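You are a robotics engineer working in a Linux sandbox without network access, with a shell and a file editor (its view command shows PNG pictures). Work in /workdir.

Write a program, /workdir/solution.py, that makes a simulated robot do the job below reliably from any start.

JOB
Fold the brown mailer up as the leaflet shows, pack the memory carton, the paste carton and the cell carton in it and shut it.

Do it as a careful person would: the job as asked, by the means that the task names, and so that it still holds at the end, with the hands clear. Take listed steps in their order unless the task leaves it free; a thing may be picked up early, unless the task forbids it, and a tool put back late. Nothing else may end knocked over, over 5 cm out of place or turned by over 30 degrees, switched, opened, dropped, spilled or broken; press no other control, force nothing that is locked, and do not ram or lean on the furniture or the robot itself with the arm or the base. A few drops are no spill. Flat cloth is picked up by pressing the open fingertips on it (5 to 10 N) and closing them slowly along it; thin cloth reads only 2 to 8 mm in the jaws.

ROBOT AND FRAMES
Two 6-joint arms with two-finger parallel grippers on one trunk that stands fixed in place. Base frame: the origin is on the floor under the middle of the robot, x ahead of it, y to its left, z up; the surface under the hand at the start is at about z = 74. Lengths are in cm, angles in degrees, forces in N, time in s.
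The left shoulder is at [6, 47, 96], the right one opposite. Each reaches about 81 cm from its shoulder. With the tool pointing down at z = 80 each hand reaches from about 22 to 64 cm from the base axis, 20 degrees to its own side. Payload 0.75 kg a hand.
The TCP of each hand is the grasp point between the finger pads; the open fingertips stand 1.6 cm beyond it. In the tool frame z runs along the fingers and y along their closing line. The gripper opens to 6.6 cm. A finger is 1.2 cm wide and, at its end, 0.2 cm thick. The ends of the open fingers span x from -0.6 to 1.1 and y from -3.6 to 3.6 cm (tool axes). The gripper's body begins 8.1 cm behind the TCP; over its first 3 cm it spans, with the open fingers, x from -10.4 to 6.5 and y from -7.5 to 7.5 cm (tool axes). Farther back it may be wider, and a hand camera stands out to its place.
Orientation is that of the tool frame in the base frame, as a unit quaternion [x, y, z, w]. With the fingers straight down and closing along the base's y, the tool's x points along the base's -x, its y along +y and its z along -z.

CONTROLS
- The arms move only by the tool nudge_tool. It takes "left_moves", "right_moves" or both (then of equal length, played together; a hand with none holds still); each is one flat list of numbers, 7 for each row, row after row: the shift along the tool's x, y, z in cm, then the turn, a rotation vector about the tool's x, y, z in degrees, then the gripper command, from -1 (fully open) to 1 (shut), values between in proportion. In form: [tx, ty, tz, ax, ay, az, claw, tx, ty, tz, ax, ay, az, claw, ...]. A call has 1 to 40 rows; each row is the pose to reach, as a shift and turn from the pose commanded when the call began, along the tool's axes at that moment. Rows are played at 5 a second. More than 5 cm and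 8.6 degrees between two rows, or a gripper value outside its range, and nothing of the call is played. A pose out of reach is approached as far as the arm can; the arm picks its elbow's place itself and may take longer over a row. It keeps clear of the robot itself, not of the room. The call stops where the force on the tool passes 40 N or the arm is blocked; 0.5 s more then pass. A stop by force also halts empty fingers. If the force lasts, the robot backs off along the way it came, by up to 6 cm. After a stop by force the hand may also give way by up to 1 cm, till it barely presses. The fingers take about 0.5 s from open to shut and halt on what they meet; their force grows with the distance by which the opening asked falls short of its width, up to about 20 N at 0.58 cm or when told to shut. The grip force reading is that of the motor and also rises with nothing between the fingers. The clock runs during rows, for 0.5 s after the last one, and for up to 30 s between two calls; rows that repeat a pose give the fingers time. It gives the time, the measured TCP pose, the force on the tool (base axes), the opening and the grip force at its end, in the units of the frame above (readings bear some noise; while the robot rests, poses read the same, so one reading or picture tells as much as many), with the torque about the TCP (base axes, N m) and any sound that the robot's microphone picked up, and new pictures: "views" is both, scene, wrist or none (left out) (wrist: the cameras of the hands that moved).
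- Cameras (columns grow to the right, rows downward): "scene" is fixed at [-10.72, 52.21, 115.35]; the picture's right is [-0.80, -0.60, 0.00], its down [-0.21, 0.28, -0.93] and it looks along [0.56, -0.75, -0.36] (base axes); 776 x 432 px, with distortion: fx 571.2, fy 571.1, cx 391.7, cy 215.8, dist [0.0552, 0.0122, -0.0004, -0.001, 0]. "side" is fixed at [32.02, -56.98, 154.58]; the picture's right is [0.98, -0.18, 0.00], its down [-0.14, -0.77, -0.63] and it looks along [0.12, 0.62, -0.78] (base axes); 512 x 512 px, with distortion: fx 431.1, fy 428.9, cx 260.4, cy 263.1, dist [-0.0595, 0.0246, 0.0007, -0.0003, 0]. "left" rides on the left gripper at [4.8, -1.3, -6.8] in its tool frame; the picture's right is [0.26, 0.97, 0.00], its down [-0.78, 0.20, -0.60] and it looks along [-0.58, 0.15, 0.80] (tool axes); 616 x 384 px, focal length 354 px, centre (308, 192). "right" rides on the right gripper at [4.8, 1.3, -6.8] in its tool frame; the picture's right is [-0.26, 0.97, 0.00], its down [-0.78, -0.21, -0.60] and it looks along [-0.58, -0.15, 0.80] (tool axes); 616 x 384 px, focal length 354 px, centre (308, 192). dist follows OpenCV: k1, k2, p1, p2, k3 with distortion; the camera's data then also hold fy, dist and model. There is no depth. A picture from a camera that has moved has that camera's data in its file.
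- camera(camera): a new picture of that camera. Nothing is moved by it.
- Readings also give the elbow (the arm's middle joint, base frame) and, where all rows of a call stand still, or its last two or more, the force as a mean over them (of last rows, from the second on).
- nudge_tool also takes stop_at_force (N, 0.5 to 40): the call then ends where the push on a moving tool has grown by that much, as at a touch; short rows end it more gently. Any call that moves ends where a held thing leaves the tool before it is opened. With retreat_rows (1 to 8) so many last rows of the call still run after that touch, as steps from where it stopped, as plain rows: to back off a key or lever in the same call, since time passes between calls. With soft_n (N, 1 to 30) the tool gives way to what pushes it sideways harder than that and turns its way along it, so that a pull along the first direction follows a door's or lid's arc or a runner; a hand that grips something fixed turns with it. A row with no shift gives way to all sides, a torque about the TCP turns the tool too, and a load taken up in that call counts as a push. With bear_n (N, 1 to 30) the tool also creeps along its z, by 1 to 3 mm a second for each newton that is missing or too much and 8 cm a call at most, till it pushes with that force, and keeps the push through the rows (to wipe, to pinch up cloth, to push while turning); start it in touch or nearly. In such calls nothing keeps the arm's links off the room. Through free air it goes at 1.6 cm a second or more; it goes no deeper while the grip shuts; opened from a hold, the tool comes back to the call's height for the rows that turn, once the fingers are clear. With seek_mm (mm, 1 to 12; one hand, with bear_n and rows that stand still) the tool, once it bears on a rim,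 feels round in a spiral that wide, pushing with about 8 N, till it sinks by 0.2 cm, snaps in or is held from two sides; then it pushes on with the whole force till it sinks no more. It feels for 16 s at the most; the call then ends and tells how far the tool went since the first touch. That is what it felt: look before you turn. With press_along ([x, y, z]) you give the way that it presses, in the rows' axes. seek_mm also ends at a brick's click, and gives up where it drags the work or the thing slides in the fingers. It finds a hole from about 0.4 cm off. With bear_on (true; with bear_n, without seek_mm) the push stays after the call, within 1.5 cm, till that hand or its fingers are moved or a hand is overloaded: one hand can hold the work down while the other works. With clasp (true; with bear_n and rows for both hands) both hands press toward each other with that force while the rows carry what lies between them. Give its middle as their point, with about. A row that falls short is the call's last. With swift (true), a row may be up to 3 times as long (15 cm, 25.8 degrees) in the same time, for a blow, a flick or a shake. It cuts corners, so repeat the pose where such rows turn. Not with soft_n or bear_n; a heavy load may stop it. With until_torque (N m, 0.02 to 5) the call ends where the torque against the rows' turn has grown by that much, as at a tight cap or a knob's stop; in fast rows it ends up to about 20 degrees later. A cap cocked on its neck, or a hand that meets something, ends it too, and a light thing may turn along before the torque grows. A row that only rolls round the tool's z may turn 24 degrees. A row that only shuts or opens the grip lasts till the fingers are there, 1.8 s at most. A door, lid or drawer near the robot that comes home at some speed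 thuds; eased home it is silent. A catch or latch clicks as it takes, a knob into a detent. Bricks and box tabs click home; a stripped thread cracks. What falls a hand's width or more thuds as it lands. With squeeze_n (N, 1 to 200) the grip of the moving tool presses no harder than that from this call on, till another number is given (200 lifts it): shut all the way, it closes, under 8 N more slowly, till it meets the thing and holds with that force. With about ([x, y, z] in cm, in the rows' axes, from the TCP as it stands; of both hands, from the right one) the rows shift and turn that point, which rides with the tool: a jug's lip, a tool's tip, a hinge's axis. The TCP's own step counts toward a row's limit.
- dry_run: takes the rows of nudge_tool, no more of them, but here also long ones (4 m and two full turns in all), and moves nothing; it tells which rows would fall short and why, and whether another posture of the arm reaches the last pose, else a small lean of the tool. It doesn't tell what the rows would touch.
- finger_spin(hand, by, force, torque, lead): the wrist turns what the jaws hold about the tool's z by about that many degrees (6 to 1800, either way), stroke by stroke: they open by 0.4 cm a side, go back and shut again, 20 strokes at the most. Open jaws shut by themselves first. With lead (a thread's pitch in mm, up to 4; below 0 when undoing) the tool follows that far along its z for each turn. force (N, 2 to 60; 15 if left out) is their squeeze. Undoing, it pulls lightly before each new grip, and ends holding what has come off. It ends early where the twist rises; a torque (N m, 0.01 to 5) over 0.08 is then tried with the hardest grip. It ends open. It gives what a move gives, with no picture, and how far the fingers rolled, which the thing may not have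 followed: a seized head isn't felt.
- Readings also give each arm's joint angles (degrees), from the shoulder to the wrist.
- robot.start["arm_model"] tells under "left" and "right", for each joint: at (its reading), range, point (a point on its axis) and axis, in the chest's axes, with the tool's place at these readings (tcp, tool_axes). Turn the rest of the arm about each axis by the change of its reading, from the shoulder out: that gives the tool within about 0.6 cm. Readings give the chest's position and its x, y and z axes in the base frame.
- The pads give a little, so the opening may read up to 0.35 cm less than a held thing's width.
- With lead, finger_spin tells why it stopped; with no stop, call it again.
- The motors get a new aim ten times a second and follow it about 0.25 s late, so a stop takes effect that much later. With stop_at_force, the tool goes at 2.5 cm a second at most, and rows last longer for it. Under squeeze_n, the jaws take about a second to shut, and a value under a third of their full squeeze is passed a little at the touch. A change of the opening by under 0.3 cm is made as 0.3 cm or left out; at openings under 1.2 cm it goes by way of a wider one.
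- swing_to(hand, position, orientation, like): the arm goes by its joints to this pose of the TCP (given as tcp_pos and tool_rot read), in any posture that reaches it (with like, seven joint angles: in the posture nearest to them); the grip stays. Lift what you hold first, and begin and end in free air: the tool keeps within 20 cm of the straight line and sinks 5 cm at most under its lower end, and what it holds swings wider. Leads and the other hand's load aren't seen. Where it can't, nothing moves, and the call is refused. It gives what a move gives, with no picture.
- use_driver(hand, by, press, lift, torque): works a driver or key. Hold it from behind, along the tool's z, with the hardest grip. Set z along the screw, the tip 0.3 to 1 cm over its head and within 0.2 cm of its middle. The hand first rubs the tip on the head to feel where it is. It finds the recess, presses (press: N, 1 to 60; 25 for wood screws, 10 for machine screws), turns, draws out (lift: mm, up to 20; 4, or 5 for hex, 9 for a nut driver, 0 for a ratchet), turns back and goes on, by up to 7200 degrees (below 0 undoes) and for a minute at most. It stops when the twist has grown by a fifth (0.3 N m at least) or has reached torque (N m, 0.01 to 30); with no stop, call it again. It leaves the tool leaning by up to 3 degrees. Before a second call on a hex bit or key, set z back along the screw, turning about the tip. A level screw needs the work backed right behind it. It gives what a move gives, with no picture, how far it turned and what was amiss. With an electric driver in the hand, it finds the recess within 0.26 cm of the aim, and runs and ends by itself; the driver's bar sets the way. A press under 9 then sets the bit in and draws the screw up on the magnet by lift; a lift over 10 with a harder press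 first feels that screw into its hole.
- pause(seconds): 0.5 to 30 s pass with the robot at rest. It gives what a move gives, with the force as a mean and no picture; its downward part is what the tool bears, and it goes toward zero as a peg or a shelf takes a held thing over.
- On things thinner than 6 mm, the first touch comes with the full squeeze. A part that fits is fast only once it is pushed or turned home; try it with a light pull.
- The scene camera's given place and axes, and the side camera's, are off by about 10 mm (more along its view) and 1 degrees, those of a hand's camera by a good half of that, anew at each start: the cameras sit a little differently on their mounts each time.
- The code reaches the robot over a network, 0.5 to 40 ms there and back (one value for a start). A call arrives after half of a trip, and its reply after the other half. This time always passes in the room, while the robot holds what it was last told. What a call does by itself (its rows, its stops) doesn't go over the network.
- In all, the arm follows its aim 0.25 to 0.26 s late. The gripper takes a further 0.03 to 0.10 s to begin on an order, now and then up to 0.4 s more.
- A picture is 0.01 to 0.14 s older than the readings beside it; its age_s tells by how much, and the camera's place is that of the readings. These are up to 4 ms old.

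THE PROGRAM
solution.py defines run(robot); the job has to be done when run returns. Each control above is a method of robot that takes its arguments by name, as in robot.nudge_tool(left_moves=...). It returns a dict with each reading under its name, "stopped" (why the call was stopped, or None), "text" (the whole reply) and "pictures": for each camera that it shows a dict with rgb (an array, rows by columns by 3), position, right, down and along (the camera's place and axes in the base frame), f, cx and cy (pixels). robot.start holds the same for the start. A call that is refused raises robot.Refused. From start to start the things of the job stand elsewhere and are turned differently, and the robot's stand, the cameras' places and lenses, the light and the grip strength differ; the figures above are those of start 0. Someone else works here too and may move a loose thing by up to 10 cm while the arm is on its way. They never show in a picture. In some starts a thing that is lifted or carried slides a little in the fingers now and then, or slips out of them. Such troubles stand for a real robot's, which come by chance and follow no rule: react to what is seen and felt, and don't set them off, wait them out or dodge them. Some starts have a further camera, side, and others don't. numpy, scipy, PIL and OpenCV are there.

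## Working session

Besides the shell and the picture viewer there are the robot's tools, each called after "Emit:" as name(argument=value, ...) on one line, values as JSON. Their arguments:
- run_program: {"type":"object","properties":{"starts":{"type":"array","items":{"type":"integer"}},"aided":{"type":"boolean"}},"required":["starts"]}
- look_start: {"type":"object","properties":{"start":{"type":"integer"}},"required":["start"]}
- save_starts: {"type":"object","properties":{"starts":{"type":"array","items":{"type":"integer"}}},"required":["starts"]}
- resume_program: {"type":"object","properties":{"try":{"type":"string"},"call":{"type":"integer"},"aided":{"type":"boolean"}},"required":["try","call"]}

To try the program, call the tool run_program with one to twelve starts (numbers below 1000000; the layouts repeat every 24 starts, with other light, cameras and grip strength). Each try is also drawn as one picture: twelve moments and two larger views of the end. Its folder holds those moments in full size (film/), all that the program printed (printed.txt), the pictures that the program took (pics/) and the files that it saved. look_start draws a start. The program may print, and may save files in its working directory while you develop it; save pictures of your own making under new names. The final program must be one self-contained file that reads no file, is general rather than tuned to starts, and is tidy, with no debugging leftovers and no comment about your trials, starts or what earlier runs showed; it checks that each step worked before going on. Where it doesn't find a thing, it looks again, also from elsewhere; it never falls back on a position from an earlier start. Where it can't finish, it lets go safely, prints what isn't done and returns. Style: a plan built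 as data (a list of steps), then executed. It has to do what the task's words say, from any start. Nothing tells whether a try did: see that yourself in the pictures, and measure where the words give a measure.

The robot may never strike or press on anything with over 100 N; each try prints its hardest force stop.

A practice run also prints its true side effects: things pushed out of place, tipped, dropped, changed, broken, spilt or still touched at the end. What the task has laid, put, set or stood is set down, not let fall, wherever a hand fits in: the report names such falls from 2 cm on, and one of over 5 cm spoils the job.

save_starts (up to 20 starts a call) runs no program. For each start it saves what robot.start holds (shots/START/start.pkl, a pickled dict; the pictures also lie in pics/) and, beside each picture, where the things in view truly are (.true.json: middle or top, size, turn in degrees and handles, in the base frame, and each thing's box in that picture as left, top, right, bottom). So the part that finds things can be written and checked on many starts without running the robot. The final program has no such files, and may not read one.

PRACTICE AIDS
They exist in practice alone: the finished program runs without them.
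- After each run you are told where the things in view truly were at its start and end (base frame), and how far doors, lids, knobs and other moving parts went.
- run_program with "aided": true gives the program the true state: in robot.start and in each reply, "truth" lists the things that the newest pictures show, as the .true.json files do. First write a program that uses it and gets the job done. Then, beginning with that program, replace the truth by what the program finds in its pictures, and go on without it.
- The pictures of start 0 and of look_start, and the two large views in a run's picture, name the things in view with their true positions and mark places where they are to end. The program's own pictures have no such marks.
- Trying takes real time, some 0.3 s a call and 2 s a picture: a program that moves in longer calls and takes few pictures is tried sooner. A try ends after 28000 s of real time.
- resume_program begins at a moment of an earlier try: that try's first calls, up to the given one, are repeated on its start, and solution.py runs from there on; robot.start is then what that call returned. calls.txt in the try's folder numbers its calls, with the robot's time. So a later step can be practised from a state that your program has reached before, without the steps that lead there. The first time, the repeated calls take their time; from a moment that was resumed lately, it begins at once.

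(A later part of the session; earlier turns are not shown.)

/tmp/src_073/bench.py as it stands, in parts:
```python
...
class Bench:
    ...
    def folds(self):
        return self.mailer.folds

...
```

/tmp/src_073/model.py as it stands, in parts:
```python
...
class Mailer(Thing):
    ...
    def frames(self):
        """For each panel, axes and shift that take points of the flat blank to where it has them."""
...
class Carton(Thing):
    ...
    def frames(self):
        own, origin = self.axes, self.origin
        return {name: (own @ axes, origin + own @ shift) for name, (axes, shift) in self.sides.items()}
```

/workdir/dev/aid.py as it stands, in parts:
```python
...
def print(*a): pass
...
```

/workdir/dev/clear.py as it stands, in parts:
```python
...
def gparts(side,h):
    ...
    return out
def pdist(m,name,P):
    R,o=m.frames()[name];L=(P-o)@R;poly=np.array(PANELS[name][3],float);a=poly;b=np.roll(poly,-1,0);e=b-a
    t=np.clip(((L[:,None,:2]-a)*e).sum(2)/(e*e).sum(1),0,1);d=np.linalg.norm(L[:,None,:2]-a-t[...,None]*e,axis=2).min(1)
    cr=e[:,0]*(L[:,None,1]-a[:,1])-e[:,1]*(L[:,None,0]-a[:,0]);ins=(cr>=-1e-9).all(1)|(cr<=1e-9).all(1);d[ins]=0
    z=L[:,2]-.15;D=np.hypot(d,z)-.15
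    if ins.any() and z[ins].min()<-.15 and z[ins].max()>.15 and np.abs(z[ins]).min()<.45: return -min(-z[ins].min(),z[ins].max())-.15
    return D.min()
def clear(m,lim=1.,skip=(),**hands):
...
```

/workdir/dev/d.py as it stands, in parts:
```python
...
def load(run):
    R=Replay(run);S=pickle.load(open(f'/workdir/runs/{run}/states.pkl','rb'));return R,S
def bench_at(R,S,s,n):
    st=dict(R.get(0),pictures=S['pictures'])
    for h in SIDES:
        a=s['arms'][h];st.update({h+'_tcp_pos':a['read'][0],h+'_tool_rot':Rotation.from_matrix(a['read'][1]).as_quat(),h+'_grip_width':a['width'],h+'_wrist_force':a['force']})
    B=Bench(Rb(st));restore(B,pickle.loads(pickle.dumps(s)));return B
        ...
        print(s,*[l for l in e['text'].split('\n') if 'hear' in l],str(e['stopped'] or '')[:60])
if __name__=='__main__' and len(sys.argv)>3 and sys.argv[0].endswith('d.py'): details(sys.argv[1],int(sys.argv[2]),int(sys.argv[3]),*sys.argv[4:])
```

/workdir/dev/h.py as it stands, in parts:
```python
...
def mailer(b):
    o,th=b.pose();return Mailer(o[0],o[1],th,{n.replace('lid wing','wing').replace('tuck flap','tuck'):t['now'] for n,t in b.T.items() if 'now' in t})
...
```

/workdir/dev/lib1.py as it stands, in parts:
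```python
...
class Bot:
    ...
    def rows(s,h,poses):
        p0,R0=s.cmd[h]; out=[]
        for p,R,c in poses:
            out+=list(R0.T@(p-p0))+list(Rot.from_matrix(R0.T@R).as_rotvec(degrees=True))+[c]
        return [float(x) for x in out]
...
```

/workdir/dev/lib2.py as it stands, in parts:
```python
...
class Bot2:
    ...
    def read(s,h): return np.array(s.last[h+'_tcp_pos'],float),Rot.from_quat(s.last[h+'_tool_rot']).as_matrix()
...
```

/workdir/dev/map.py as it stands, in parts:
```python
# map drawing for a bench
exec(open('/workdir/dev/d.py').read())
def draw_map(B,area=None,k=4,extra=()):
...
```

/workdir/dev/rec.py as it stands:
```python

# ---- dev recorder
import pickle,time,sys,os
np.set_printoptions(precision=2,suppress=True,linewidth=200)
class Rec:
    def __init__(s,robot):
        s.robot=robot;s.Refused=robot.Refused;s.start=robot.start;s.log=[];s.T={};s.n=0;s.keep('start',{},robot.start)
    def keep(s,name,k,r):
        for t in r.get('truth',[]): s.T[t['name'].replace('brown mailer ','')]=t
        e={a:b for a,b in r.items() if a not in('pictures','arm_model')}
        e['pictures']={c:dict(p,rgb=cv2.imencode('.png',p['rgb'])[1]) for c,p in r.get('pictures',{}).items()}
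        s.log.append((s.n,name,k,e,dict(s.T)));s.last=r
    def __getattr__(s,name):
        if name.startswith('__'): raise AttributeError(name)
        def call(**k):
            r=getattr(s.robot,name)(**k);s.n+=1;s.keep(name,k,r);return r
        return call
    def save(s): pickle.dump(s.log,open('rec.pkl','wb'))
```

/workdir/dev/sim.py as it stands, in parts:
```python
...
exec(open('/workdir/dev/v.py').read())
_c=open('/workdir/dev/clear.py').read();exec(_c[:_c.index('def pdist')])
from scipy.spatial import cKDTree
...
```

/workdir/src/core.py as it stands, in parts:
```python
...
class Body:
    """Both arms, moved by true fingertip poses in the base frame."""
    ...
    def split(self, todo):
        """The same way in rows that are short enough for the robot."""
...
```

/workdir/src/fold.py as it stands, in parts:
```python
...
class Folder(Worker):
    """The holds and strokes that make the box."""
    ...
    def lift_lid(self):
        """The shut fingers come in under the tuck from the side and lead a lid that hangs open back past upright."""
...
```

```bash
cd /workdir; export OMP_NUM_THREADS=1; sed -n 1,25p dev/clear.py | cut -c1-260; cat > /tmp/t6.py <<'E'
exec(open('/workdir/dev/d.py').read().split("if __name__")[0])
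_c=open('/workdir/dev/clear.py').read();exec(_c[:_c.index('def pdist')])
from scipy.spatial import cKDTree
R,S=load('075_start193');s=S['states'][691]
for lid,tuck in((54,56),(55,32),(35,50)):
    B=bench_at(R,S,s,691);B.mailer.place[:3]=41,-10,0;B.folds.update(lid=lid,tuck=tuck);rows=[]
    def send(b,plan,opt):
        for row in plan: rows.append(row['right'][2])
        for h,(t,a,g) in plan[-1].items(): b[h].command=b[h].read=(t,a);b[h].goal=g
    Body.send=send;Body.wait=lambda *a:0;Body.anchor=lambda *a:0;Folder.view_profile=lambda f:0
    Folder(B,'right').lift_lid()
    k=next(i for i,r in enumerate(rows) if abs(((r.tip-B.mailer.origin)@B.mailer.axes)[1]+5)<.01)
    print(lid,tuck)
    for r in rows[k-9:k+1:3]:
        G=cKDTree(np.vstack(list(gparts('right',r).values())));o=''
        for n,(ax,sh) in B.mailer.frames().items():
            f=B.mailer.faces[n];d=G.query(np.vstack([f.rim,f.spread])@ax.T+sh)[0].min()
            if d<2: o+=f' {n} {d:.1f}'
        print('  ',((r.tip-B.mailer.origin)@B.mailer.axes).round(1),o)
E
python3 /tmp/t6.py
```

```text
# offline clearance + drawing; exec after core/model
def _box(x,y,z,n=1.2):
    g=[np.linspace(a,b,max(2,int(abs(b-a)/n)+1)) for a,b in(x,y,z)];P=np.stack(np.meshgrid(*g,indexing='ij'),-1).reshape(-1,3)
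    return P[np.any([(P[:,i]==g[i][0])|(P[:,i]==g[i][-1]) for i in range(3)],0)]
def gparts(side,h):
    parts={};w=h.width/2
    for s in(1,-1):
        for nm,Z in(('tip',np.arange(1.6,-.5,-.4)),('fin',np.arange(-.8,-8.1,-.6))):
            P=[]
            for z in Z:
                f=lambda v:np.interp(-z,[-1.6,2.09,5.5,8.1],v)
                for x in np.linspace(f([-.17,-1.49,-3,-3]),f([.8,1.59,3,3]),5):
                    for y in(f([0,0,0,0]),f([.26,1.74,2.6,2.8])): P.append((x,s*(w+y),z))
            parts[nm+'+-'[s<0]]=np.array(P)
    c=-1.3*SIDES[side]
    parts['rail']=_box((-3,3),(-7.5,7.5),(-10,-8.1));parts['body']=_box((-3.5,3.5),(-3.5,3.5),(-20,-8.1));parts['cube']=_box((3.5,6.4),(c-2.2,c+2.2),(-10,-6.8));parts['mount']=_box((-11,-3.5),(-3,3),(-14,-11))
    out={k:h.tcp+P@h.axes.T for k,P in parts.items()}
    q=inverse(side,h.tcp,h.axes)
    if q is not None:
        _,pts=forward(side,q,True);a,b=pts[3],pts[2];d=unit(b-a);u=unit(np.cross(d,[0,0,1]));v=np.cross(d,u)
        out['arm']=np.array([a+d*t+3*(u*cos(k)+v*sin(k)) for t in range(-2,30,2) for k in range(0,360,45)])
    return out
def pdist(m,name,P):
    R,o=m.frames()[name];L=(P-o)@R;poly=np.array(PANELS[name][3],float);a=poly;b=np.roll(poly,-1,0);e=b-a
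    t=np.clip(((L[:,None,:2]-a)*e).sum(2)/(e*e).sum(1),0,1);d=np.linalg.norm(L[:,None,:2]-a-t[...,None]*e,axis=2).min(1)
54 56
   [ -5.1 -15.   12.7] 
   [ -5.1 -12.8   9.7] 
   [-5.1 -9.2  8.7] 
   [-5.1 -5.   8.7]  lid 0.6 tuck 0.2 right wing 0.3 right outer wall 1.9 right wall top 1.9 right inner wall 2.0
55 32
   [ -5.6 -15.   13.6] 
   [ -5.6 -12.8  10.6] 
   [-5.6 -9.2  9.6] 
   [-5.6 -5.   9.6]  lid 0.9 tuck 0.2 right wing 1.0
35 50
   [ -3.2 -15.   16.1] 
   [ -3.2 -12.8  13.1] 
   [-3.2 -9.2 12.1]  right wing 1.9
   [-3.2 -5.  12.1]  lid 0.9 tuck 0.2 right wing 0.2
```

```bash
cd /workdir; cat /tmp/sim_new.txt | tail -40; pgrep -af sim.py; cat dev/x.sh; wc -l src/*.py
```

```text
13428 timeout 1500 python3 dev/sim.py
#!/bin/bash
# x.sh [job.py ...]: solution = src/* (+ recorder + jobs)
cd /workdir; cat src/{core,model,sight,bench,layout,fold,pack,plan}.py > solution.py
if [ -n "$1" ]; then cat dev/rec.py "$@" >> solution.py; fi
   209 src/bench.py
   456 src/core.py
   450 src/fold.py
   193 src/layout.py
   169 src/model.py
   279 src/pack.py
   193 src/plan.py
   277 src/sight.py
  2226 total
```

```bash
cd /workdir; cat src/plan.py; cat /tmp/t6.py; cat dev/miss.py; cat /tmp/cfg.py
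```

```text
# ---------------------------------------------------------------- the plan

@dataclass
class Step:
    """`act` is tried till `done` holds; the steps that it needs are seen to before each try."""
    what: str
    act: Callable
    done: Callable
    needs: tuple = ()
    tries: int = 3
    vital: bool = True


def take_stock(bench):
    """Finds the blank and the cartons, learns the robot's errors from them and chooses where to work."""
    views = bench.survey()
    bench.find_mounts(views)
    search(bench.mailer, views, np.arange(24, 68, 2), np.arange(-48, 20, 2), np.arange(0, 360, 10))
    if not bench.calibrate(views, (6, 5, 4, 3, 2, 1.5, 1, 0.7, 0.5, 0.4)):
        raise bench.missing("the blank")
    for name in CARTONS:
        if not bench.find_carton(name, views):
            raise bench.missing(f"the {name} carton")
    bench.table, bench.tables = bare_tables(views, bench.mailer, bench.cartons.values())
    bench.flat_place, bench.clutter = flat_place(bench), hindrance(bench) > 0


def measure_up(bench):
    """Learns the robot's errors anew at the place where it will fold."""
    if not bench.calibrate(bench.survey(), (2, 1.5, 1, 0.7, 0.5, 0.4)):
        raise bench.missing("the blank")


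def make_first(moves):
    move = next(filter(None, moves), None)
    if move is None:
        raise Failed("there is no way to move a carton")
    move()


def make_plan(bench):
    folders = {side: Folder(bench, side) for side in SIDES}
    packers = [Packer(bench, side) for side in ("right", "left")]
    left, right, packer = folders["left"], folders["right"], packers[0]

    def folded(*marks):
        """Whether any of the creases, given with an angle each, has passed it."""
        return lambda: any(bench.folds[name] > angle for name, angle in marks)

    hands_off = Step("let go of the mailer", partial(release, bench), lambda: not bench.holder)
    in_sight = Step("look for a carton", lambda: packer.seek(min(bench.lost)), lambda: not bench.lost)

    def in_the_way():
        area = ~grown(~work_area(bench), 0.5)
        return [name for name, carton in bench.cartons.items() if (footprint(carton) & area).any()]

    def clear_one():
        area = ~grown(work_area(bench), 0.5)
        far = [name for name, carton in bench.cartons.items()
               if not any(any(hand.grips(carton, hand.room(name))) for hand in packers)]
        make_first(find_move(bench, packers, name, area) for name in far + in_the_way())

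    def placed(goal, slack, tries=9):
        """The step that keeps the mailer at the place that `goal` gives."""
        def act():
            if bench.folds["front wall"] < 60:
                steer(bench, goal())
            else:
                folders["left" if bench.mailer.place[1] > WORK[1] + 3 else "right"].drag_box(goal())

        return Step("bring the mailer to its place", act, lambda: near(bench.mailer.place, goal(), slack),
                    (hands_off,), tries)

    at_flat_place, at_box_place = placed(lambda: bench.flat_place, 1.8), placed(lambda: WORK, 1.2, 4)

    def held(folder, way, needs=(at_box_place,)):
        return Step("hold the mailer", partial(folder.hold, way), lambda: bench.holder == (folder, way), needs)

    def steadied(side):
        return held(folders[OTHER[side]], Folder.pinch_wall)

    ears_bent = {end: Step(f"bend up the {end} ear", partial(right.scoop_ear, end),
                           folded((f"right {end} ear", 10), (f"{end} wall", 17)), (hands_off, at_flat_place), 6)
                 for end in ENDS}
    walls_lifted = {end: Step(f"lift the {end} wall", partial(right.lift_wall, end), folded((f"{end} wall", 17)),
                              (ears_bent[end], held(left, Folder.press_floor, (at_flat_place,))))
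                    for end in ENDS}

    def ear_in(side, end):
        return Step(f"fold the {side} {end} ear in", partial(folders[side].fold_ear, end),
                    folded((f"{side} {end} ear", 76), (f"{side} outer wall", 15)), (steadied(side),))

    def side_wall(side):
        folder, outer = folders[side], f"{side} outer wall"
        lifted = Step(f"lift the {side} side", folder.lift_side, folded((outer, 18)), (steadied(side),))
        upright = Step("set the back wall upright", partial(folder.sweep_back, 92, 3),
                       folded(("back wall", 82)), (steadied(side),), tries=1, vital=False)
        rolled = Step(f"roll the {side} side wall over", folder.roll_side,
                      lambda: bench.folds[outer] > 80 and bench.folds[f"{side} wall top"] > 50,
                      (lifted, upright, steadied(side)))
        return Step(f"lock the {side} side wall", folder.seat_side, lambda: side in bench.locked, (rolled,))

    def unpacked():
        return [name for name in CARTONS if name not in bench.laid or not bench.mailer.holds(bench.cartons[name])]

    def packing_move(name):
        """The move that packs a carton or brings it nearer to the packing hand, if there is one.
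        One that has slipped into the box is laid anew if the fingers fit round it."""
        grips = partial(packer.grips, room=packer.room(name), leans=PACKING_LEANS)
        for way in grips(bench.cartons[name]):
            return partial(packer.pack, name, way)
        if bench.mailer.holds(bench.cartons[name]):
            return partial(bench.laid.add, name)
        return find_move(bench, packers, name, within_reach("right", 68), lambda moved: any(grips(moved, margin=0.5)))

    side_held = held(left, Folder.press_side, (at_flat_place,))
    overhung = folded(("tuck", 20), ("lid", 30))
    rim_held = held(left, Folder.press_rim, (replace(at_box_place, done=lambda: overhung() or at_box_place.done()),))
    lid_up = Step("lift the lid back", right.lift_lid, lambda: bench.folds["lid"] < 30, (rim_held,))
    tuck_bent = Step("bend the tuck", right.fold_tuck, folded(("tuck", 40)), (lid_up, rim_held))

    def tuck_in():
        return bench.folds["lid"] > (58 if bench.folds["tuck"] > 85 else 72)

    return [
        Step("find the things", partial(take_stock, bench), lambda: bench.table is not None),
        Step("move the cartons out of the way", clear_one, lambda: not (bench.lost or in_the_way()), (in_sight,), 14),
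        placed(lambda: bench.flat_place, 1),
        Step("measure up", partial(measure_up, bench), lambda: len(bench.blanks) > 1),
        *ears_bent.values(),
        *walls_lifted.values(),
        Step("raise the back wall", right.sweep_back, folded(("back wall", 70)), (side_held,)),
        at_box_place,
        Step("raise the front wall", right.sweep_front, folded(("front wall", 74)), (held(left, Folder.press_side),)),
        ear_in("left", "back"), ear_in("left", "front"), ear_in("right", "front"), ear_in("right", "back"),
        side_wall("right"), side_wall("left"),
        Step("pack the cartons", lambda: make_first(map(packing_move, unpacked())),
             lambda: not (bench.lost or unpacked()), (hands_off, in_sight, at_box_place), 20),
        *(Step(f"bend the {side} wing in", folders[side].fold_wing, folded((f"{side} wing", 88)), (steadied(side),))
          for side in ("right", "left")),
        tuck_bent,
        Step("shut the lid", right.shut_lid, tuck_in, (lid_up, tuck_bent, rim_held)),
        Step("press the lid home", right.press_lid, folded(("lid", 84))),
    ]


def recover(bench):
    """Lets go of everything and looks at what there is. The hand that holds the mailer
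    goes last; else the one goes first that is farther over on the other's side."""
    holding, bench.holder = bench.holder and bench.holder[0].side, None
    hands = [Packer(bench, side) for side in SIDES]
    hands.sort(key=lambda hand: (hand.side == holding, SIDES[hand.side] * (hand.arm.goal.tip[1] - WORK[1])))
    for hand in hands:
        with suppress(Failed):
            hand.loosen()
        for _ in range(3):
            with suppress(Failed):
                hand.escape()
                break
    if bench.table is not None:
        with suppress(Failed):
            bench.seek_mailer()


def achieve(bench, step):
    """Does a step and what it needs. False if it can't be done."""
    for attempt in range(step.tries + 1):
        try:
            if step.done():
                return True
            if attempt == step.tries:
                break
            if not all(achieve(bench, need) for need in step.needs):
                return False
            if not step.done():
                step.act()
        except (Failed, ValueError) as trouble:
            print(f"Trouble with '{step.what}': {trouble}.")
            recover(bench)
    return not step.vital


def run(robot):
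    bench = Bench(robot)
    plan = make_plan(bench)
    for index, step in enumerate(plan):
        if not achieve(bench, step):
            recover(bench)
            print("Not done:", "; ".join(later.what for later in plan[index:]))
            return
    print("The mailer is folded, packed and shut.")
exec(open('/workdir/dev/d.py').read().split("if __name__")[0])
_c=open('/workdir/dev/clear.py').read();exec(_c[:_c.index('def pdist')])
from scipy.spatial import cKDTree
R,S=load('075_start193');s=S['states'][691]
for lid,tuck in((54,56),(55,32),(35,50)):
    B=bench_at(R,S,s,691);B.mailer.place[:3]=41,-10,0;B.folds.update(lid=lid,tuck=tuck);rows=[]
    def send(b,plan,opt):
        for row in plan: rows.append(row['right'][2])
        for h,(t,a,g) in plan[-1].items(): b[h].command=b[h].read=(t,a);b[h].goal=g
    Body.send=send;Body.wait=lambda *a:0;Body.anchor=lambda *a:0;Folder.view_profile=lambda f:0
    Folder(B,'right').lift_lid()
    k=next(i for i,r in enumerate(rows) if abs(((r.tip-B.mailer.origin)@B.mailer.axes)[1]+5)<.01)
    print(lid,tuck)
    for r in rows[k-9:k+1:3]:
        G=cKDTree(np.vstack(list(gparts('right',r).values())));o=''
        for n,(ax,sh) in B.mailer.frames().items():
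            f=B.mailer.faces[n];d=G.query(np.vstack([f.rim,f.spread])@ax.T+sh)[0].min()
            if d<2: o+=f' {n} {d:.1f}'
        print('  ',((r.tip-B.mailer.origin)@B.mailer.axes).round(1),o)

# ---- dev: spoil the first try at the lid, keyed on the run folder (after aid.py)
START=int(re.search(r'start(\d+)',os.getcwd())[1]) if 'start' in os.getcwd() else -1
if START in MISS:
    _shut=Folder.shut_lid;_ot=on_tuck;_move=Folder.move;_ol=Folder.on_lid
    def shut_lid(f):
        global on_tuck
        kind=MISS.pop(START,None)
        if not kind: return _shut(f)
        log('  INJECTED MISS',kind)
        if kind[0]=='T': on_tuck=lambda lid,tuck,*a:_ot(lid,min(tuck,kind[1]),*a)
        else:
            calls=[0]
            def move(*poses,**k):
                calls[0]+=1
                if 3<=calls[0]<=4: poses=[p.moved(vec(*kind[1])) for p in poses]
                _move(f,*poses,**k)
            f.move=move
        try: _shut(f)
        finally: on_tuck=_ot;f.__dict__.pop('move',None)
    Folder.shut_lid=shut_lid
SPY=('shut_lid','fold_tuck')
MISS={200:('T',85),206:('T',100),192:('O',(0.8,0,2.2)),193:('O',(0.5,0,1.6)),195:('T',92),196:('O',(0,0,3))}
```

```bash
cd /workdir; cat src/fold.py
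```

```text
# ---------------------------------------------------------------- a hand at work

class Worker:
    """One hand. Poses about the mailer are written for the left hand; the right one mirrors them."""

    def __init__(self, bench, side):
        self.bench, self.side, self.body, self.arm = bench, side, bench.body, bench.body[side]

    def pose(self, *args, **options):
        return frame_at(self.bench.mailer.place, self.side)(*args, **options)

    def move(self, *poses, **options):
        self.body.move(**options, **{self.side: list(poses)})

    def swing(self, pose, dwell=0):
        self.body.swing(dwell, **{self.side: pose})

    def choose(self, poses, *choices, **options):
        return self.body.choose(self.side, poses, *choices, **options)

    def own(self, panel):
        return f"{self.side} {panel}"

    def approach(self, pose):
        """Goes to a pose near the mailer. Unless the other hand holds it, it may have been moved meanwhile."""
        self.swing(pose, dwell=0 if self.bench.holder else 2)
        if not self.bench.holder:
            self.bench.confirm(self.side)

    def expect(self, angles):
        """Names the creases about to be worked, each with the angles at which it may end; the likeliest first."""
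        self.bench.outcomes = [dict(zip(angles, choice)) for choice in product(*angles.values())]

    def withdraw(self):
        self.bench.stand_by(self.side)
        self.bench.inspect()

    def touch(self, pose, force, step=0.4):
        self.move(pose.raised(1.6))
        self.move(pose.raised(0.5), pose.pushing(force), step=step, dwell=1)

    def loosen(self):
        """Comes away from whatever the hand touches or pinches."""
        hand = self.arm.goal
        if hand.tip[2] < TABLE + STAND_BY[0][2] - 1 or hand.shut or self.arm.width < 1:
            loose = hand.opened(min(self.arm.width + 3, OPEN) if hand.shut else hand.width)
            self.move(hand.raised(0), loose, loose, loose.backed(3).raised(1.5), loose.backed(7).raised(5), squeeze=200)

    def let_go(self):
        self.loosen()
        self.bench.stand_by(self.side)


def release(bench):
    if bench.holder:
        worker, bench.holder = bench.holder[0], None
        worker.let_go()


def steer(bench, goal):
    """One stage of the blank's way to a place, with fingertips that press on it."""
    body, force = bench.body, 9
    end, ways = next_stage(bench, bench.mailer.place[:3], goal, hindrance(bench, *bench.cartons.values()))
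    body.swing(2, **{side: way[0].raised(6) for side, way in ways.items()})
    bench.confirm(*ways)
    body.move(**{side: way[0].raised(1.5) for side, way in ways.items()})
    body.move(step=0.4, dwell=1, **{side: [way[0].raised(0.5), way[0].pushing(force)] for side, way in ways.items()})
    body.move(step=1, dwell=1, **{side: [
        replace(hand, push=force * (ahead / max(2 * np.linalg.norm(ahead), 0.2) - (0, 0, 1)))
        for hand, ahead in zip(way, np.gradient([hand.tip for hand in way], axis=0))] for side, way in ways.items()})
    body.move(**{side: [way[-1].pushing(force), way[-1].raised(0.7), way[-1].raised(6)] for side, way in ways.items()})
    bench.mailer.place[:3] = end
    bench.stand_by(*ways)
    bench.inspect()


# ---------------------------------------------------------------- folding
# Folded card springs back, so each crease is bent well past its place and kept there a while.

ENDS = {"back": 1, "front": -1}
EAR_LENGTH = 4.55


class Folder(Worker):
    """The holds and strokes that make the box."""

    def hold(self, way):
        release(self.bench)
        way(self)
        self.bench.holder = self, way
        self.bench.inspect()

    def press(self, spot, angles, force):
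        self.approach(self.pose((*spot, 6), aim(*angles)))
        self.touch(self.pose((*spot, 0.35), aim(*angles)), force)

    def press_floor(self):
        """Bears on the floor with the hand turned so that both walls can rise beside it."""
        def poses(camera):
            return [self.pose((-1.5, 1, z), aim(-80, 45, camera)) for z in (0.35, 6)]

        self.press((-1.5, 1), (-80, 45, *self.choose(poses, (15, 25, 0, 35, -12, 45))), 14)

    def press_side(self):
        self.press((1, 13.5), (-90, 43, 180), 18)

    def press_rim(self):
        """Bears on the side wall's top with both fingertips, beside the lid's way."""
        def pose(y, z, inward=0.0, down=0.0):
            return self.pose((-0.7, y, z), aim(-90, 40, -90), 5.8, push=(0, -inward, -down))

        self.approach(pose(12, 12))
        self.move(pose(8.3, 8.5))
        self.move(pose(8.3, 7.4), pose(8.2, 6.9, 2, 12), step=0.4, dwell=2)

    def wall_grip(self, width, part=0.0, place=None):
        """Jaws round the front wall, `part` of the way from upright to how it leans;
        between the wings once they are bent."""
        frame = frame_at(self.bench.mailer.place if place is None else place, self.side)
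        lean = part * 5 * cos(self.bench.folds["front wall"])
        y, tilt = (-2, 25) if self.bench.folds[self.own("wing")] > 45 else (3, 40)
        return frame((-WALL_X - lean, y, 4.2), aim(-90, tilt, 90), width, shut=width <= CARD)

    def pinch_wall(self, force=8):
        grip = self.wall_grip
        self.approach(grip(4, 1).raised(9))
        self.move(grip(4, 1).raised(3), grip(4, 1), grip(2.5, 0.5), grip(1.5))
        self.move(grip(CARD), dwell=3)
        self.move(grip(CARD).pushing(force), dwell=1)
        if not 0.1 < self.arm.width < 0.7:
            raise Failed("the front wall isn't between the fingers")

    def drag_box(self, goal):
        self.pinch_wall(force=0)
        before = self.bench.mailer.folded({})
        start = before.place[:3]
        places = np.linspace(start, start + (*(goal - start)[:2], wrap(goal[2] - start[2])), 6)
        self.move(*(self.wall_grip(CARD, place=place) for place in places), step=1, turn=4, dwell=3)
        self.bench.mailer.place[:3] = places[-1]
        self.bench.take_along(before)
        self.let_go()
        self.bench.inspect()

    def ear_frame(self, end, x, wall=None):
        """Axes on the crease of an ear: y out along the flat ear, z off its wall."""
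        name, sign = f"{end} wall", SIDES[self.side]
        axes, shift = self.bench.mailer.folded({} if wall is None else {name: wall}).frames()[name]
        return Frame(shift + axes @ vec(x * ENDS[end], EAR_Y * sign, 0), axes * (1, sign, 1))

    def scoop_ear(self, end):
        """One fingertip stands by the crease; the other takes the ear's edge, close to the table, and turns it up."""
        def pose(lean, angle=-2.5, shut=False):
            axes = rot_x(angle) @ rot_y(-lean) @ aim(90, 0, 180)
            return self.ear_frame(end, 8)((0, -1.3, CARD), axes, EAR_LENGTH + 0.9 if shut else OPEN, -1, shut=shut)

        pose = partial(pose, *self.choose(lambda lean: [pose(lean), pose(lean, 38, True)], (0, 5, 10, 15, -8)))
        self.approach(pose().raised(6))
        self.expect({self.own(f"{end} ear"): (17, 0)})
        self.touch(pose(), 10, step=0.3)
        self.move(pose(shut=True).pushing(10), dwell=6, squeeze=7)
        self.move(*(pose(angle, True).pushing(10) for angle in (-5, -5, 38)), turn=7.5)
        loose = replace(pose(38), width=OPEN)
        self.move(loose.raised(1), loose.raised(1), loose.raised(6), squeeze=200)
        self.withdraw()

    def lift_wall(self, end):
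        """Slips a finger under the bent ear, pinches it, and lifts its wall by it."""
        ear, wall = (self.bench.folds[name] for name in (self.own(f"{end} ear"), f"{end} wall"))
        along, top, rest = aim(-90, 40, 180)[:, 2], 65, 29

        def edge(angle):
            return vec(0, EAR_LENGTH * cos(angle), CARD / 2 + EAR_LENGTH * sin(angle))

        def under(x, pitch, angle=ear, out=0.0, up=0.0):
            tip = edge(angle) + along * min(0.62 * edge(ear)[2] / cos(40), 2) + (0, out, up)
            return self.ear_frame(end, x)(tip, aim(-90, 40, 180) @ rot_y(pitch * ENDS[end]), 3.3, 1)

        def grip(x, pitch, angle, width=CARD, force=0.0):
            return self.ear_frame(end, x, angle)((0, 1.22, 1.6), aim(-90, 40, 180) @ rot_y(pitch * ENDS[end]),
                                                 width, 0, (0, 0, force), width <= CARD)

        way = self.choose(lambda *way: [under(*way, out=2.2), grip(*way, wall), grip(*way, top)],
                          (8.2, 7.2), (25, 18, 10, 2))
        under, grip = partial(under, *way), partial(grip, *way)
        self.approach(under(out=2.2, up=6))
        self.expect({f"{end} wall": (27, 14, 0), self.own(f"{end} ear"): (24, 5)})
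        self.move(under(out=2.2, up=1.5))
        self.move(under(out=2.2, up=0.3), under(out=1.2), under(out=-0.3),
                  *(under(angle) for angle in (25, 35) if angle > ear), grip(wall, 2), step=0.7)
        self.move(grip(wall), dwell=3)
        self.move(*(grip(angle, force=4) for angle in np.linspace(wall + 7, top, 9)), dwell=1)
        self.move(*(grip(top + (rest - top) * part, force=4 - 4 * part) for part in np.linspace(0, 1, 6)))
        loose = grip(rest, 2.5)
        self.move(loose, loose, loose.backed(4), loose.backed(4).raised(5))
        self.withdraw()

    def fork(self, angle, force=0.0, y=None, gap=0.0, low=True, width=4.0):
        """Open jaws round the side of the lid, whose back rests on one fingertip."""
        radius = 8.6 if low else np.interp(angle, (30, 88, 114), (18, 18.6, 8.6))
        y = np.interp(angle, (60, 90), (6.2 if low else 4, 6.2)) if y is None else y
        along = aim(np.interp(angle, (30, 88, 114, 143), (-70, -90, -82, -80)),
                    np.interp(angle, (88, 114, 143), (64, 58, 56)), 0)[:, 2]
        normal = vec(-sin(angle), 0, cos(angle))
        tip = vec(WALL_X + radius * cos(angle), y, CARD / 2 + radius * sin(angle)) - (CARD / 2 + gap) * normal
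        return self.pose(tip, facing(along, normal), width, -1, normal * force)

    def sweep_back(self, top=143, seconds=15):
        """Leads the back wall over by the lid: far out while it is low, near its crease from upright on."""
        folds = self.bench.folds
        low = folds["back wall"] > 55
        start = folds["back wall"] + folds["lid"] * (0.3 if low else 0.65)
        fork = partial(self.fork, low=low, width=5 if top < 100 else 4)
        self.approach(fork(start, y=17 if low else 12, gap=2).raised(4))
        flattened = {self.own("back ear"): (0,)} if top > 100 else {}
        self.expect({"back wall": (86, 72, 58, 43, 28), "lid": (0, 20), **flattened})
        self.move(fork(start, y=15 if low else 11, gap=2), fork(start, gap=2), fork(start))
        self.move(*(fork(angle, min((angle - start) / 20, np.interp(angle, (90, 114, 140), (1.5, 2.8, 4))))
                    for angle in np.linspace(start, top, 2 + int((top - start) / 7))), step=2)
        self.body.wait(seconds)
        self.move(*(fork(angle, (angle - 83) / 25, low=True) for angle in np.linspace(top, 83, 2 + (top - 83) // 9)),
                  fork(83, gap=2, low=True), fork(83, y=16, gap=2, low=True))
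        self.withdraw()

    def sweep_front(self, top=143, seconds=10):
        """The shut fingers push the front wall over from outside."""
        def pose(angle, force=0.0, gap=0.0):
            x, z = ((6.22 * cos(angle) + 0.45, 6.22 * sin(angle) - 1.3) if angle <= 90 else
                    (4.9 * cos(angle) + 0.45 * sin(angle), 4.9 * sin(angle) - 0.35 * cos(angle)))
            return self.pose((-WALL_X - x - gap, -5, CARD / 2 + z), aim(0, 22, 180),
                             push=force * vec(sin(angle), 0, cos(angle)))

        start = self.bench.folds["front wall"]
        self.approach(pose(start, gap=1).raised(7))
        self.expect({"front wall": (84, 65, 46, 28), self.own("front ear"): (0,)})
        self.move(pose(start, gap=1))
        self.move(*(pose(angle, min(4, (angle - start) / 9)) for angle in np.linspace(start, top, 12)))
        self.body.wait(seconds)
        self.move(*(pose(angle, (angle - 85) / 17) for angle in np.linspace(top, 85, 5)[1:]),
                  pose(78, gap=1), pose(78, gap=1).raised(9))
        self.withdraw()

    def fold_ear(self, end):
        """The shut fingers lead an ear in about its crease. At the back they begin low, since the
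        wall gives way, and the gripper has to be in front of the lid's wing before it goes in."""
        sign, back = ENDS[end], end == "back"
        hinge = 5.3 + 2.5 * cos(self.bench.folds[f"{end} wall"])

        def pose(angle, force=0.0, gap=0.55, out=0.0):
            radius, z, tilt, azimuth = (np.interp(angle, (20, 42, 75), values) for values in (
                (3.7, 3.4, 3.1), (1.9, 2, 3.3), (54, 55, 60), (-86, -78, -72)))
            x = np.interp(angle, (60, 130), (hinge, 6.4))
            if not back:
                x, z, tilt, azimuth = hinge, 3.5, 61, -90
            y = EAR_Y + out + radius * cos(angle) + 0.3 * sin(angle)
            return self.pose((sign * (x - radius * sin(angle) + gap * cos(angle)), y, z),
                             aim(azimuth, tilt, azimuth - 90), push=-force * vec(sign * cos(angle), sin(angle), 0))

        self.approach(pose(0, gap=2.4, out=3.5).raised(5))
        self.expect({self.own(f"{end} ear"): (92, 65, 35, 5), f"{end} wall": (70, 85) if back else (88,)})
        self.move(pose(0, gap=2.4, out=3).raised(0.5), pose(0, gap=2.2), step=2)
        self.move(pose(0, 2.5), pose(20, 2.5), pose(42, 2.5), step=1.2, dwell=1)
        self.move(*(pose(angle, 2) for angle in np.linspace(58, 162 if back else 138, 7)), step=1.2)
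        self.body.wait(8)
        self.move(*map(pose, (135, 120, 105, 85, 70)), pose(70).backed(6), pose(70).backed(7).raised(6), step=1.2)
        self.withdraw()

    def lift_side(self):
        """A finger pad takes the flat side's outer edge and lifts it by friction."""
        def pose(y, z, inward=0.0, down=0.0):
            return self.pose((-2.5, y, z), aim(-90, 20, 180), 3, 1, (0, -inward, -down))

        def arc(angle, force=0.0, out=0.0):
            radius = np.interp(angle, (0, 3, 6, 10, 15, 22, 30, 60), (12.98, 12.96, 12.9, 12.75, 12.5, 12.2, 12, 11.8))
            return pose(SIDE_Y + radius * cos(angle) + out, 0.1 + radius * sin(angle),
                        force * cos(angle), force * sin(angle) / 2)

        self.approach(pose(EDGE_Y + 1.2, 6))
        self.expect({self.own("outer wall"): (32, 16, 0)})
        self.touch(pose(EDGE_Y + 1.2, 0.1), 2)
        self.move(pose(EDGE_Y + 1, 0.1, 1.5, 2), pose(EDGE_Y, 0.1, 1.5, 2), pose(EDGE_Y, 0.1, 4, 2), step=0.3, dwell=1)
        self.move(*(arc(angle, 4) for angle in (1, 3, 6, 10, 15, 22, 30, 41, 52, 63, 74)), dwell=5)
        self.move(arc(59, out=1.2), arc(44, out=2.5), arc(29, out=3.7), arc(29, out=3.7).raised(4))
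        self.withdraw()

    def roll_pose(self, lean, outer, top, inner, force=2.5, gap=0.0):
        """One fingertip on the inner wall's back; the other comes to lie outside the outer wall."""
        angle = outer + top + inner
        along = np.interp(angle, (55, 140, 200, 235), (3.2, 3.2, 4, 4.2))
        y, z, _ = (vec(SIDE_Y, CARD / 2, 0) + (TOP_Y - SIDE_Y) * heading(outer)
                   + (INNER_Y - TOP_Y) * heading(outer + top) + along * heading(angle)
                   + (CARD / 2 + 0.26 * max(sin(angle), 0) + gap) * heading(angle - 90))
        tilt = np.interp(angle, (55, 120, 200, 250), (45, 32, 14, 0))
        axes = rot_y(np.interp(angle, (55, 150), (0, -lean))) @ aim(-90, tilt, 180)
        return self.pose((-0.7, y, max(z, CARD)), axes, np.interp(angle, (125, 170, 195, 225), (0, 6, 6, 4.4)), -1,
                         force * vec(0, -sin(angle), cos(angle)))

    def roll_side(self):
        """Rolls the side wall up and over the ears, pinches it flat and slides its tab home."""
        def pinch(lean, y, z, tilt, width, force, shut=True):
            return self.pose((-0.7, y, z), rot_y(-lean) @ aim(-90, tilt, 180), width, -1, (0, force, 0), shut)

        lean, = self.choose(lambda lean: [pinch(lean, 6, 2.1, -6, 2.9, 0)], (21, 25, 29, 33))
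        pinch, roll = partial(pinch, lean), partial(self.roll_pose, lean)
        creases = [self.own(name) for name in ("outer wall", "wall top", "inner wall")]
        start, clicks = vec(*(self.bench.folds[name] for name in creases)), self.body.clicks
        under, out = roll(*start, 0, 1.5), self.bench.mailer.axes[:, 1] * SIDES[self.side]
        self.approach(under.moved(5.5 * out).raised(5))
        self.bench.outcomes = [dict(zip(creases, angles)) for angles in (
            (90, 85, 95), (70, 60, 70), (47, 53, 44), (40, 25, 20), (25, 5, 10))]
        self.move(under.moved(4 * out).raised(0.5), under)
        self.move(*(roll(*start + vec(91 - start[0], 8, 8) * part, 1.5 * part) for part in np.linspace(0, 1, 5)),
                  step=1.5)
        self.move(*(roll(91, top, 12) for top in (45, 60, 75, 85)), step=1.5)
        self.move(*(roll(91, 90, inner) for inner in (20, 32, 45)), step=1)
        self.move(pinch(5.4, 2.7, 0, 4, 2, False), pinch(6.3, 2.1, -6, 2.9, 3, False), step=1)
        self.move(pinch(6.6, 2.1, -6, 2.4, 3), dwell=3)
        self.move(pinch(7.6, 2.6, 0, 1.4, 5), pinch(8, 3, 5, 1, 5), turn=3, dwell=3)
        self.move(pinch(8, 2.6, 0, 1, 0), dwell=1)
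        self.move(pinch(8, 2.6, 0, 1, 0), dwell=3, squeeze=7)
        self.move(pinch(8, 1.4, 0, 1, 0).pushing(16), step=0.3, dwell=3)
        loose = self.arm.goal.opened(3)
        self.move(*[pinch(8, 1.4, 0, 1, 0)] * 2, loose, loose, loose.backed(7), loose.backed(7).raised(4), squeeze=200)
        if self.body.clicks > clicks:
            self.bench.lock(self.side)
        self.withdraw()

    def seat_side(self):
        """Presses on the rolled wall's top till its tab clicks into the slot."""
        top, clicks = self.pose((0, 8.5, 6.7), rot_y(-21) @ aim(-90, 0, 180)), self.body.clicks
        self.approach(top.raised(6))
        self.touch(top, 10)
        self.move(top.pushing(14), dwell=3)
        self.move(top.raised(1), top.raised(6))
        self.withdraw()
        if self.body.clicks > clicks or self.bench.folds[self.own("outer wall")] > 84:
            self.bench.lock(self.side)

    def fold_wing(self):
        def pose(angle, force=0.0, gap=0.55, radius=4.3):
            azimuth = np.interp(angle, (20, 110), (-90, -70))
            tip = WALL_X - radius * sin(angle) + gap * cos(angle), WING_Y + radius * cos(angle) + 0.4 * sin(angle), 11.6
            return self.pose(tip, aim(azimuth, 75, azimuth - 90), push=-force * heading(angle))

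        self.approach(pose(0, gap=2, radius=9))
        self.expect({self.own("wing"): (98, 75, 50, 25, 0)})
        self.move(pose(0, gap=2))
        self.move(*(pose(angle, 2.7) for angle in np.linspace(0, 158, 13)), step=1.3)
        self.body.wait(8)
        self.move(*map(pose, (150, 130, 110, 90, 75)), pose(75).backed(5), step=1.5)
        self.withdraw()

    def view_profile(self):
        """Withdraws by way of a place from which the lid and the tuck show from the side."""
        self.swing(self.pose((1, 17, 16), aim(-90, 30, 75), OPEN), dwell=3)
        profile = self.bench.view(self.side)
        self.bench.stand_by(self.side)
        self.bench.track([profile, *map(self.bench.view, self.bench.mounts)])

    def lift_lid(self):
        """The shut fingers come in under the tuck from the side and lead a lid that hangs open back past upright."""
        def pose(tilt, lid, force=0.0, y=5):
            return self.pose(on_tuck(lid, tuck, 2.6, -0.7) + (0, y, 0), aim(-90, tilt, 180),
                             push=force * vec(cos(lid), 0, sin(lid)))

        lid, tuck = self.bench.folds["lid"], self.bench.folds["tuck"]
        way = np.linspace(lid, -15, 9)
        pose = partial(pose, *self.choose(
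            lambda tilt: [pose(tilt, lid, y=12).raised(-2), *(pose(tilt, angle) for angle in way)], (70, 62, 54)))
        self.approach(pose(lid, y=15).raised(2))
        self.expect({"lid": (5, 25, lid), "tuck": (tuck,)})
        self.move(pose(lid, y=12).raised(-2), pose(lid).raised(-2), step=1.5)
        self.move(*(pose(angle, 2) for angle in way), step=1.5)
        self.body.wait(6)
        self.move(pose(0), pose(15), pose(25), pose(25, y=14), step=1.5)
        self.view_profile()

    def fold_tuck(self):
        """Pinches the tuck from above and turns it forward."""
        def pose(lean, lid, tuck, force=0.0, width=CARD):
            axes = rot_y(-lid - tuck - min(force, max(tuck, 0))) @ aim(-90, lean, 90)
            return self.pose(on_tuck(lid, tuck, 2) + (0, 2, 0), axes, width, shut=width <= CARD).pushing(force)

        lid, tuck = self.bench.folds["lid"], self.bench.folds["tuck"]
        way = np.linspace((lid, tuck), (-3, 96), 14)
        pose = partial(pose, *self.choose(lambda lean: [pose(lean, *angles) for angles in way], (0, 6, 12, 18)))
        self.approach(self.pose(on_tuck(lid, tuck, 7.3) + (0, 2, 0), aim(-35, max(lid + tuck + 10, 20), 90), 5))
        self.expect({"tuck": (55, 30, 5), "lid": (0, 15)})
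        self.move(pose(lid, tuck, width=4))
        self.move(pose(lid, tuck), dwell=3)
        self.move(*(pose(*angles, 4) for angles in way))
        self.body.wait(10)
        self.move(pose(-2, 90, 3), pose(-1, 75, 2), pose(0, 60))
        loose = pose(0, 60, width=4)
        self.move(loose, loose, loose.backed(7))
        self.view_profile()

    def shut_lid(self):
        """Open jaws straddle the corner of lid and tuck, bend the tuck in and lead it
        behind the front wall; then the fingertip that rests on the lid presses it shut."""
        def corner(lean, lid, tuck, gap, force):
            tilt, spot = max(0, lid - 25), on_tuck(lid, tuck, 3.8, CARD / 2)
            depth = CARD / 2 - (spot - on_tuck(lid, tuck, 0)) @ vec(cos(lid), 0, sin(lid))
            axes = rot_y(-tilt) @ aim(-90, lean, 90)
            return self.pose(spot, axes, depth / cos(lid - tilt) + gap, -1).pushing(force)

        start, tucks = max(self.bench.folds["lid"], 0), np.linspace(self.bench.folds["tuck"] + 5, 118, 5)
        caught = max(start, 25)
        lean, = self.choose(lambda lean: [corner(lean, start, tucks[0], 0.6, 0).backed(5)], (0, 6, 12, 18))
        corner = partial(corner, lean)
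        self.approach(corner(start, tucks[0], 0.6, 0).backed(5))
        self.expect({"lid": (90, 78, 62, 45, 28, 10), "tuck": (92, 60)})
        self.move(corner(start, tucks[0], 0.6, 0).backed(1),
                  *(corner(start, tuck, 0.6, force) for tuck, force in zip(tucks, (0, 3, 4, 5, 6))),
                  *(corner(lid, 120, 0.4, 6) for lid in np.linspace(start, caught, 4)[1:]), step=1.2)
        self.move(corner(caught, 122, -0.2, 4), squeeze=11, dwell=3)
        self.move(*(corner(lid, 122, -0.2, 4) for lid in np.linspace(caught, 64, 6)[1:]), step=1.5)
        self.move(self.on_lid(68, 4, 15, 4.2), self.on_lid(70, 5, 0, 4.8), self.on_lid(76, 5, 0), squeeze=200, step=1.2)
        if self.arm.now(self.arm.goal.finger).tip[2] > self.arm.goal.tip[2] + 1.2:
            raise Failed("the tuck doesn't go down behind the front wall")
        release(self.bench)
        self.push_lid(80, 12)

    def on_lid(self, lid, force, tilt=8, width=OPEN):
        return self.pose(on_tuck(lid, 0, 6.5 - LID_LENGTH, CARD / 2), rot_y(-tilt) @ aim(-90, 7, 90), width, 1,
                         -force * vec(cos(lid), 0, sin(lid)))

    def push_lid(self, lid, force):
        self.move(self.on_lid(lid, 7), self.on_lid(90, force), step=1.2, dwell=5)
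        self.body.wait(5)
        self.move(*(self.on_lid(90, 0).raised(height) for height in (0, 1, 9)))
        self.view_profile()

    def press_lid(self):
        """Presses home a lid whose tuck is in."""
        lid = self.bench.folds["lid"]
        self.approach(self.on_lid(lid, 0).raised(6))
        self.expect({"lid": (90, lid)})
        self.move(self.on_lid(lid, 0).raised(1))
        self.push_lid(lid, 18)


def on_tuck(lid, tuck, along, off=0.0):
    """A point `along` the tuck from its crease and `off` its back, with the back wall upright."""
    def way(angle):
        return vec(-sin(angle), 0, cos(angle))

    return (vec(WALL_X, 0, CARD / 2 + WALL_HEIGHT) + LID_LENGTH * way(lid)
            + along * way(lid + tuck) + off * way(lid + tuck - 90))
```

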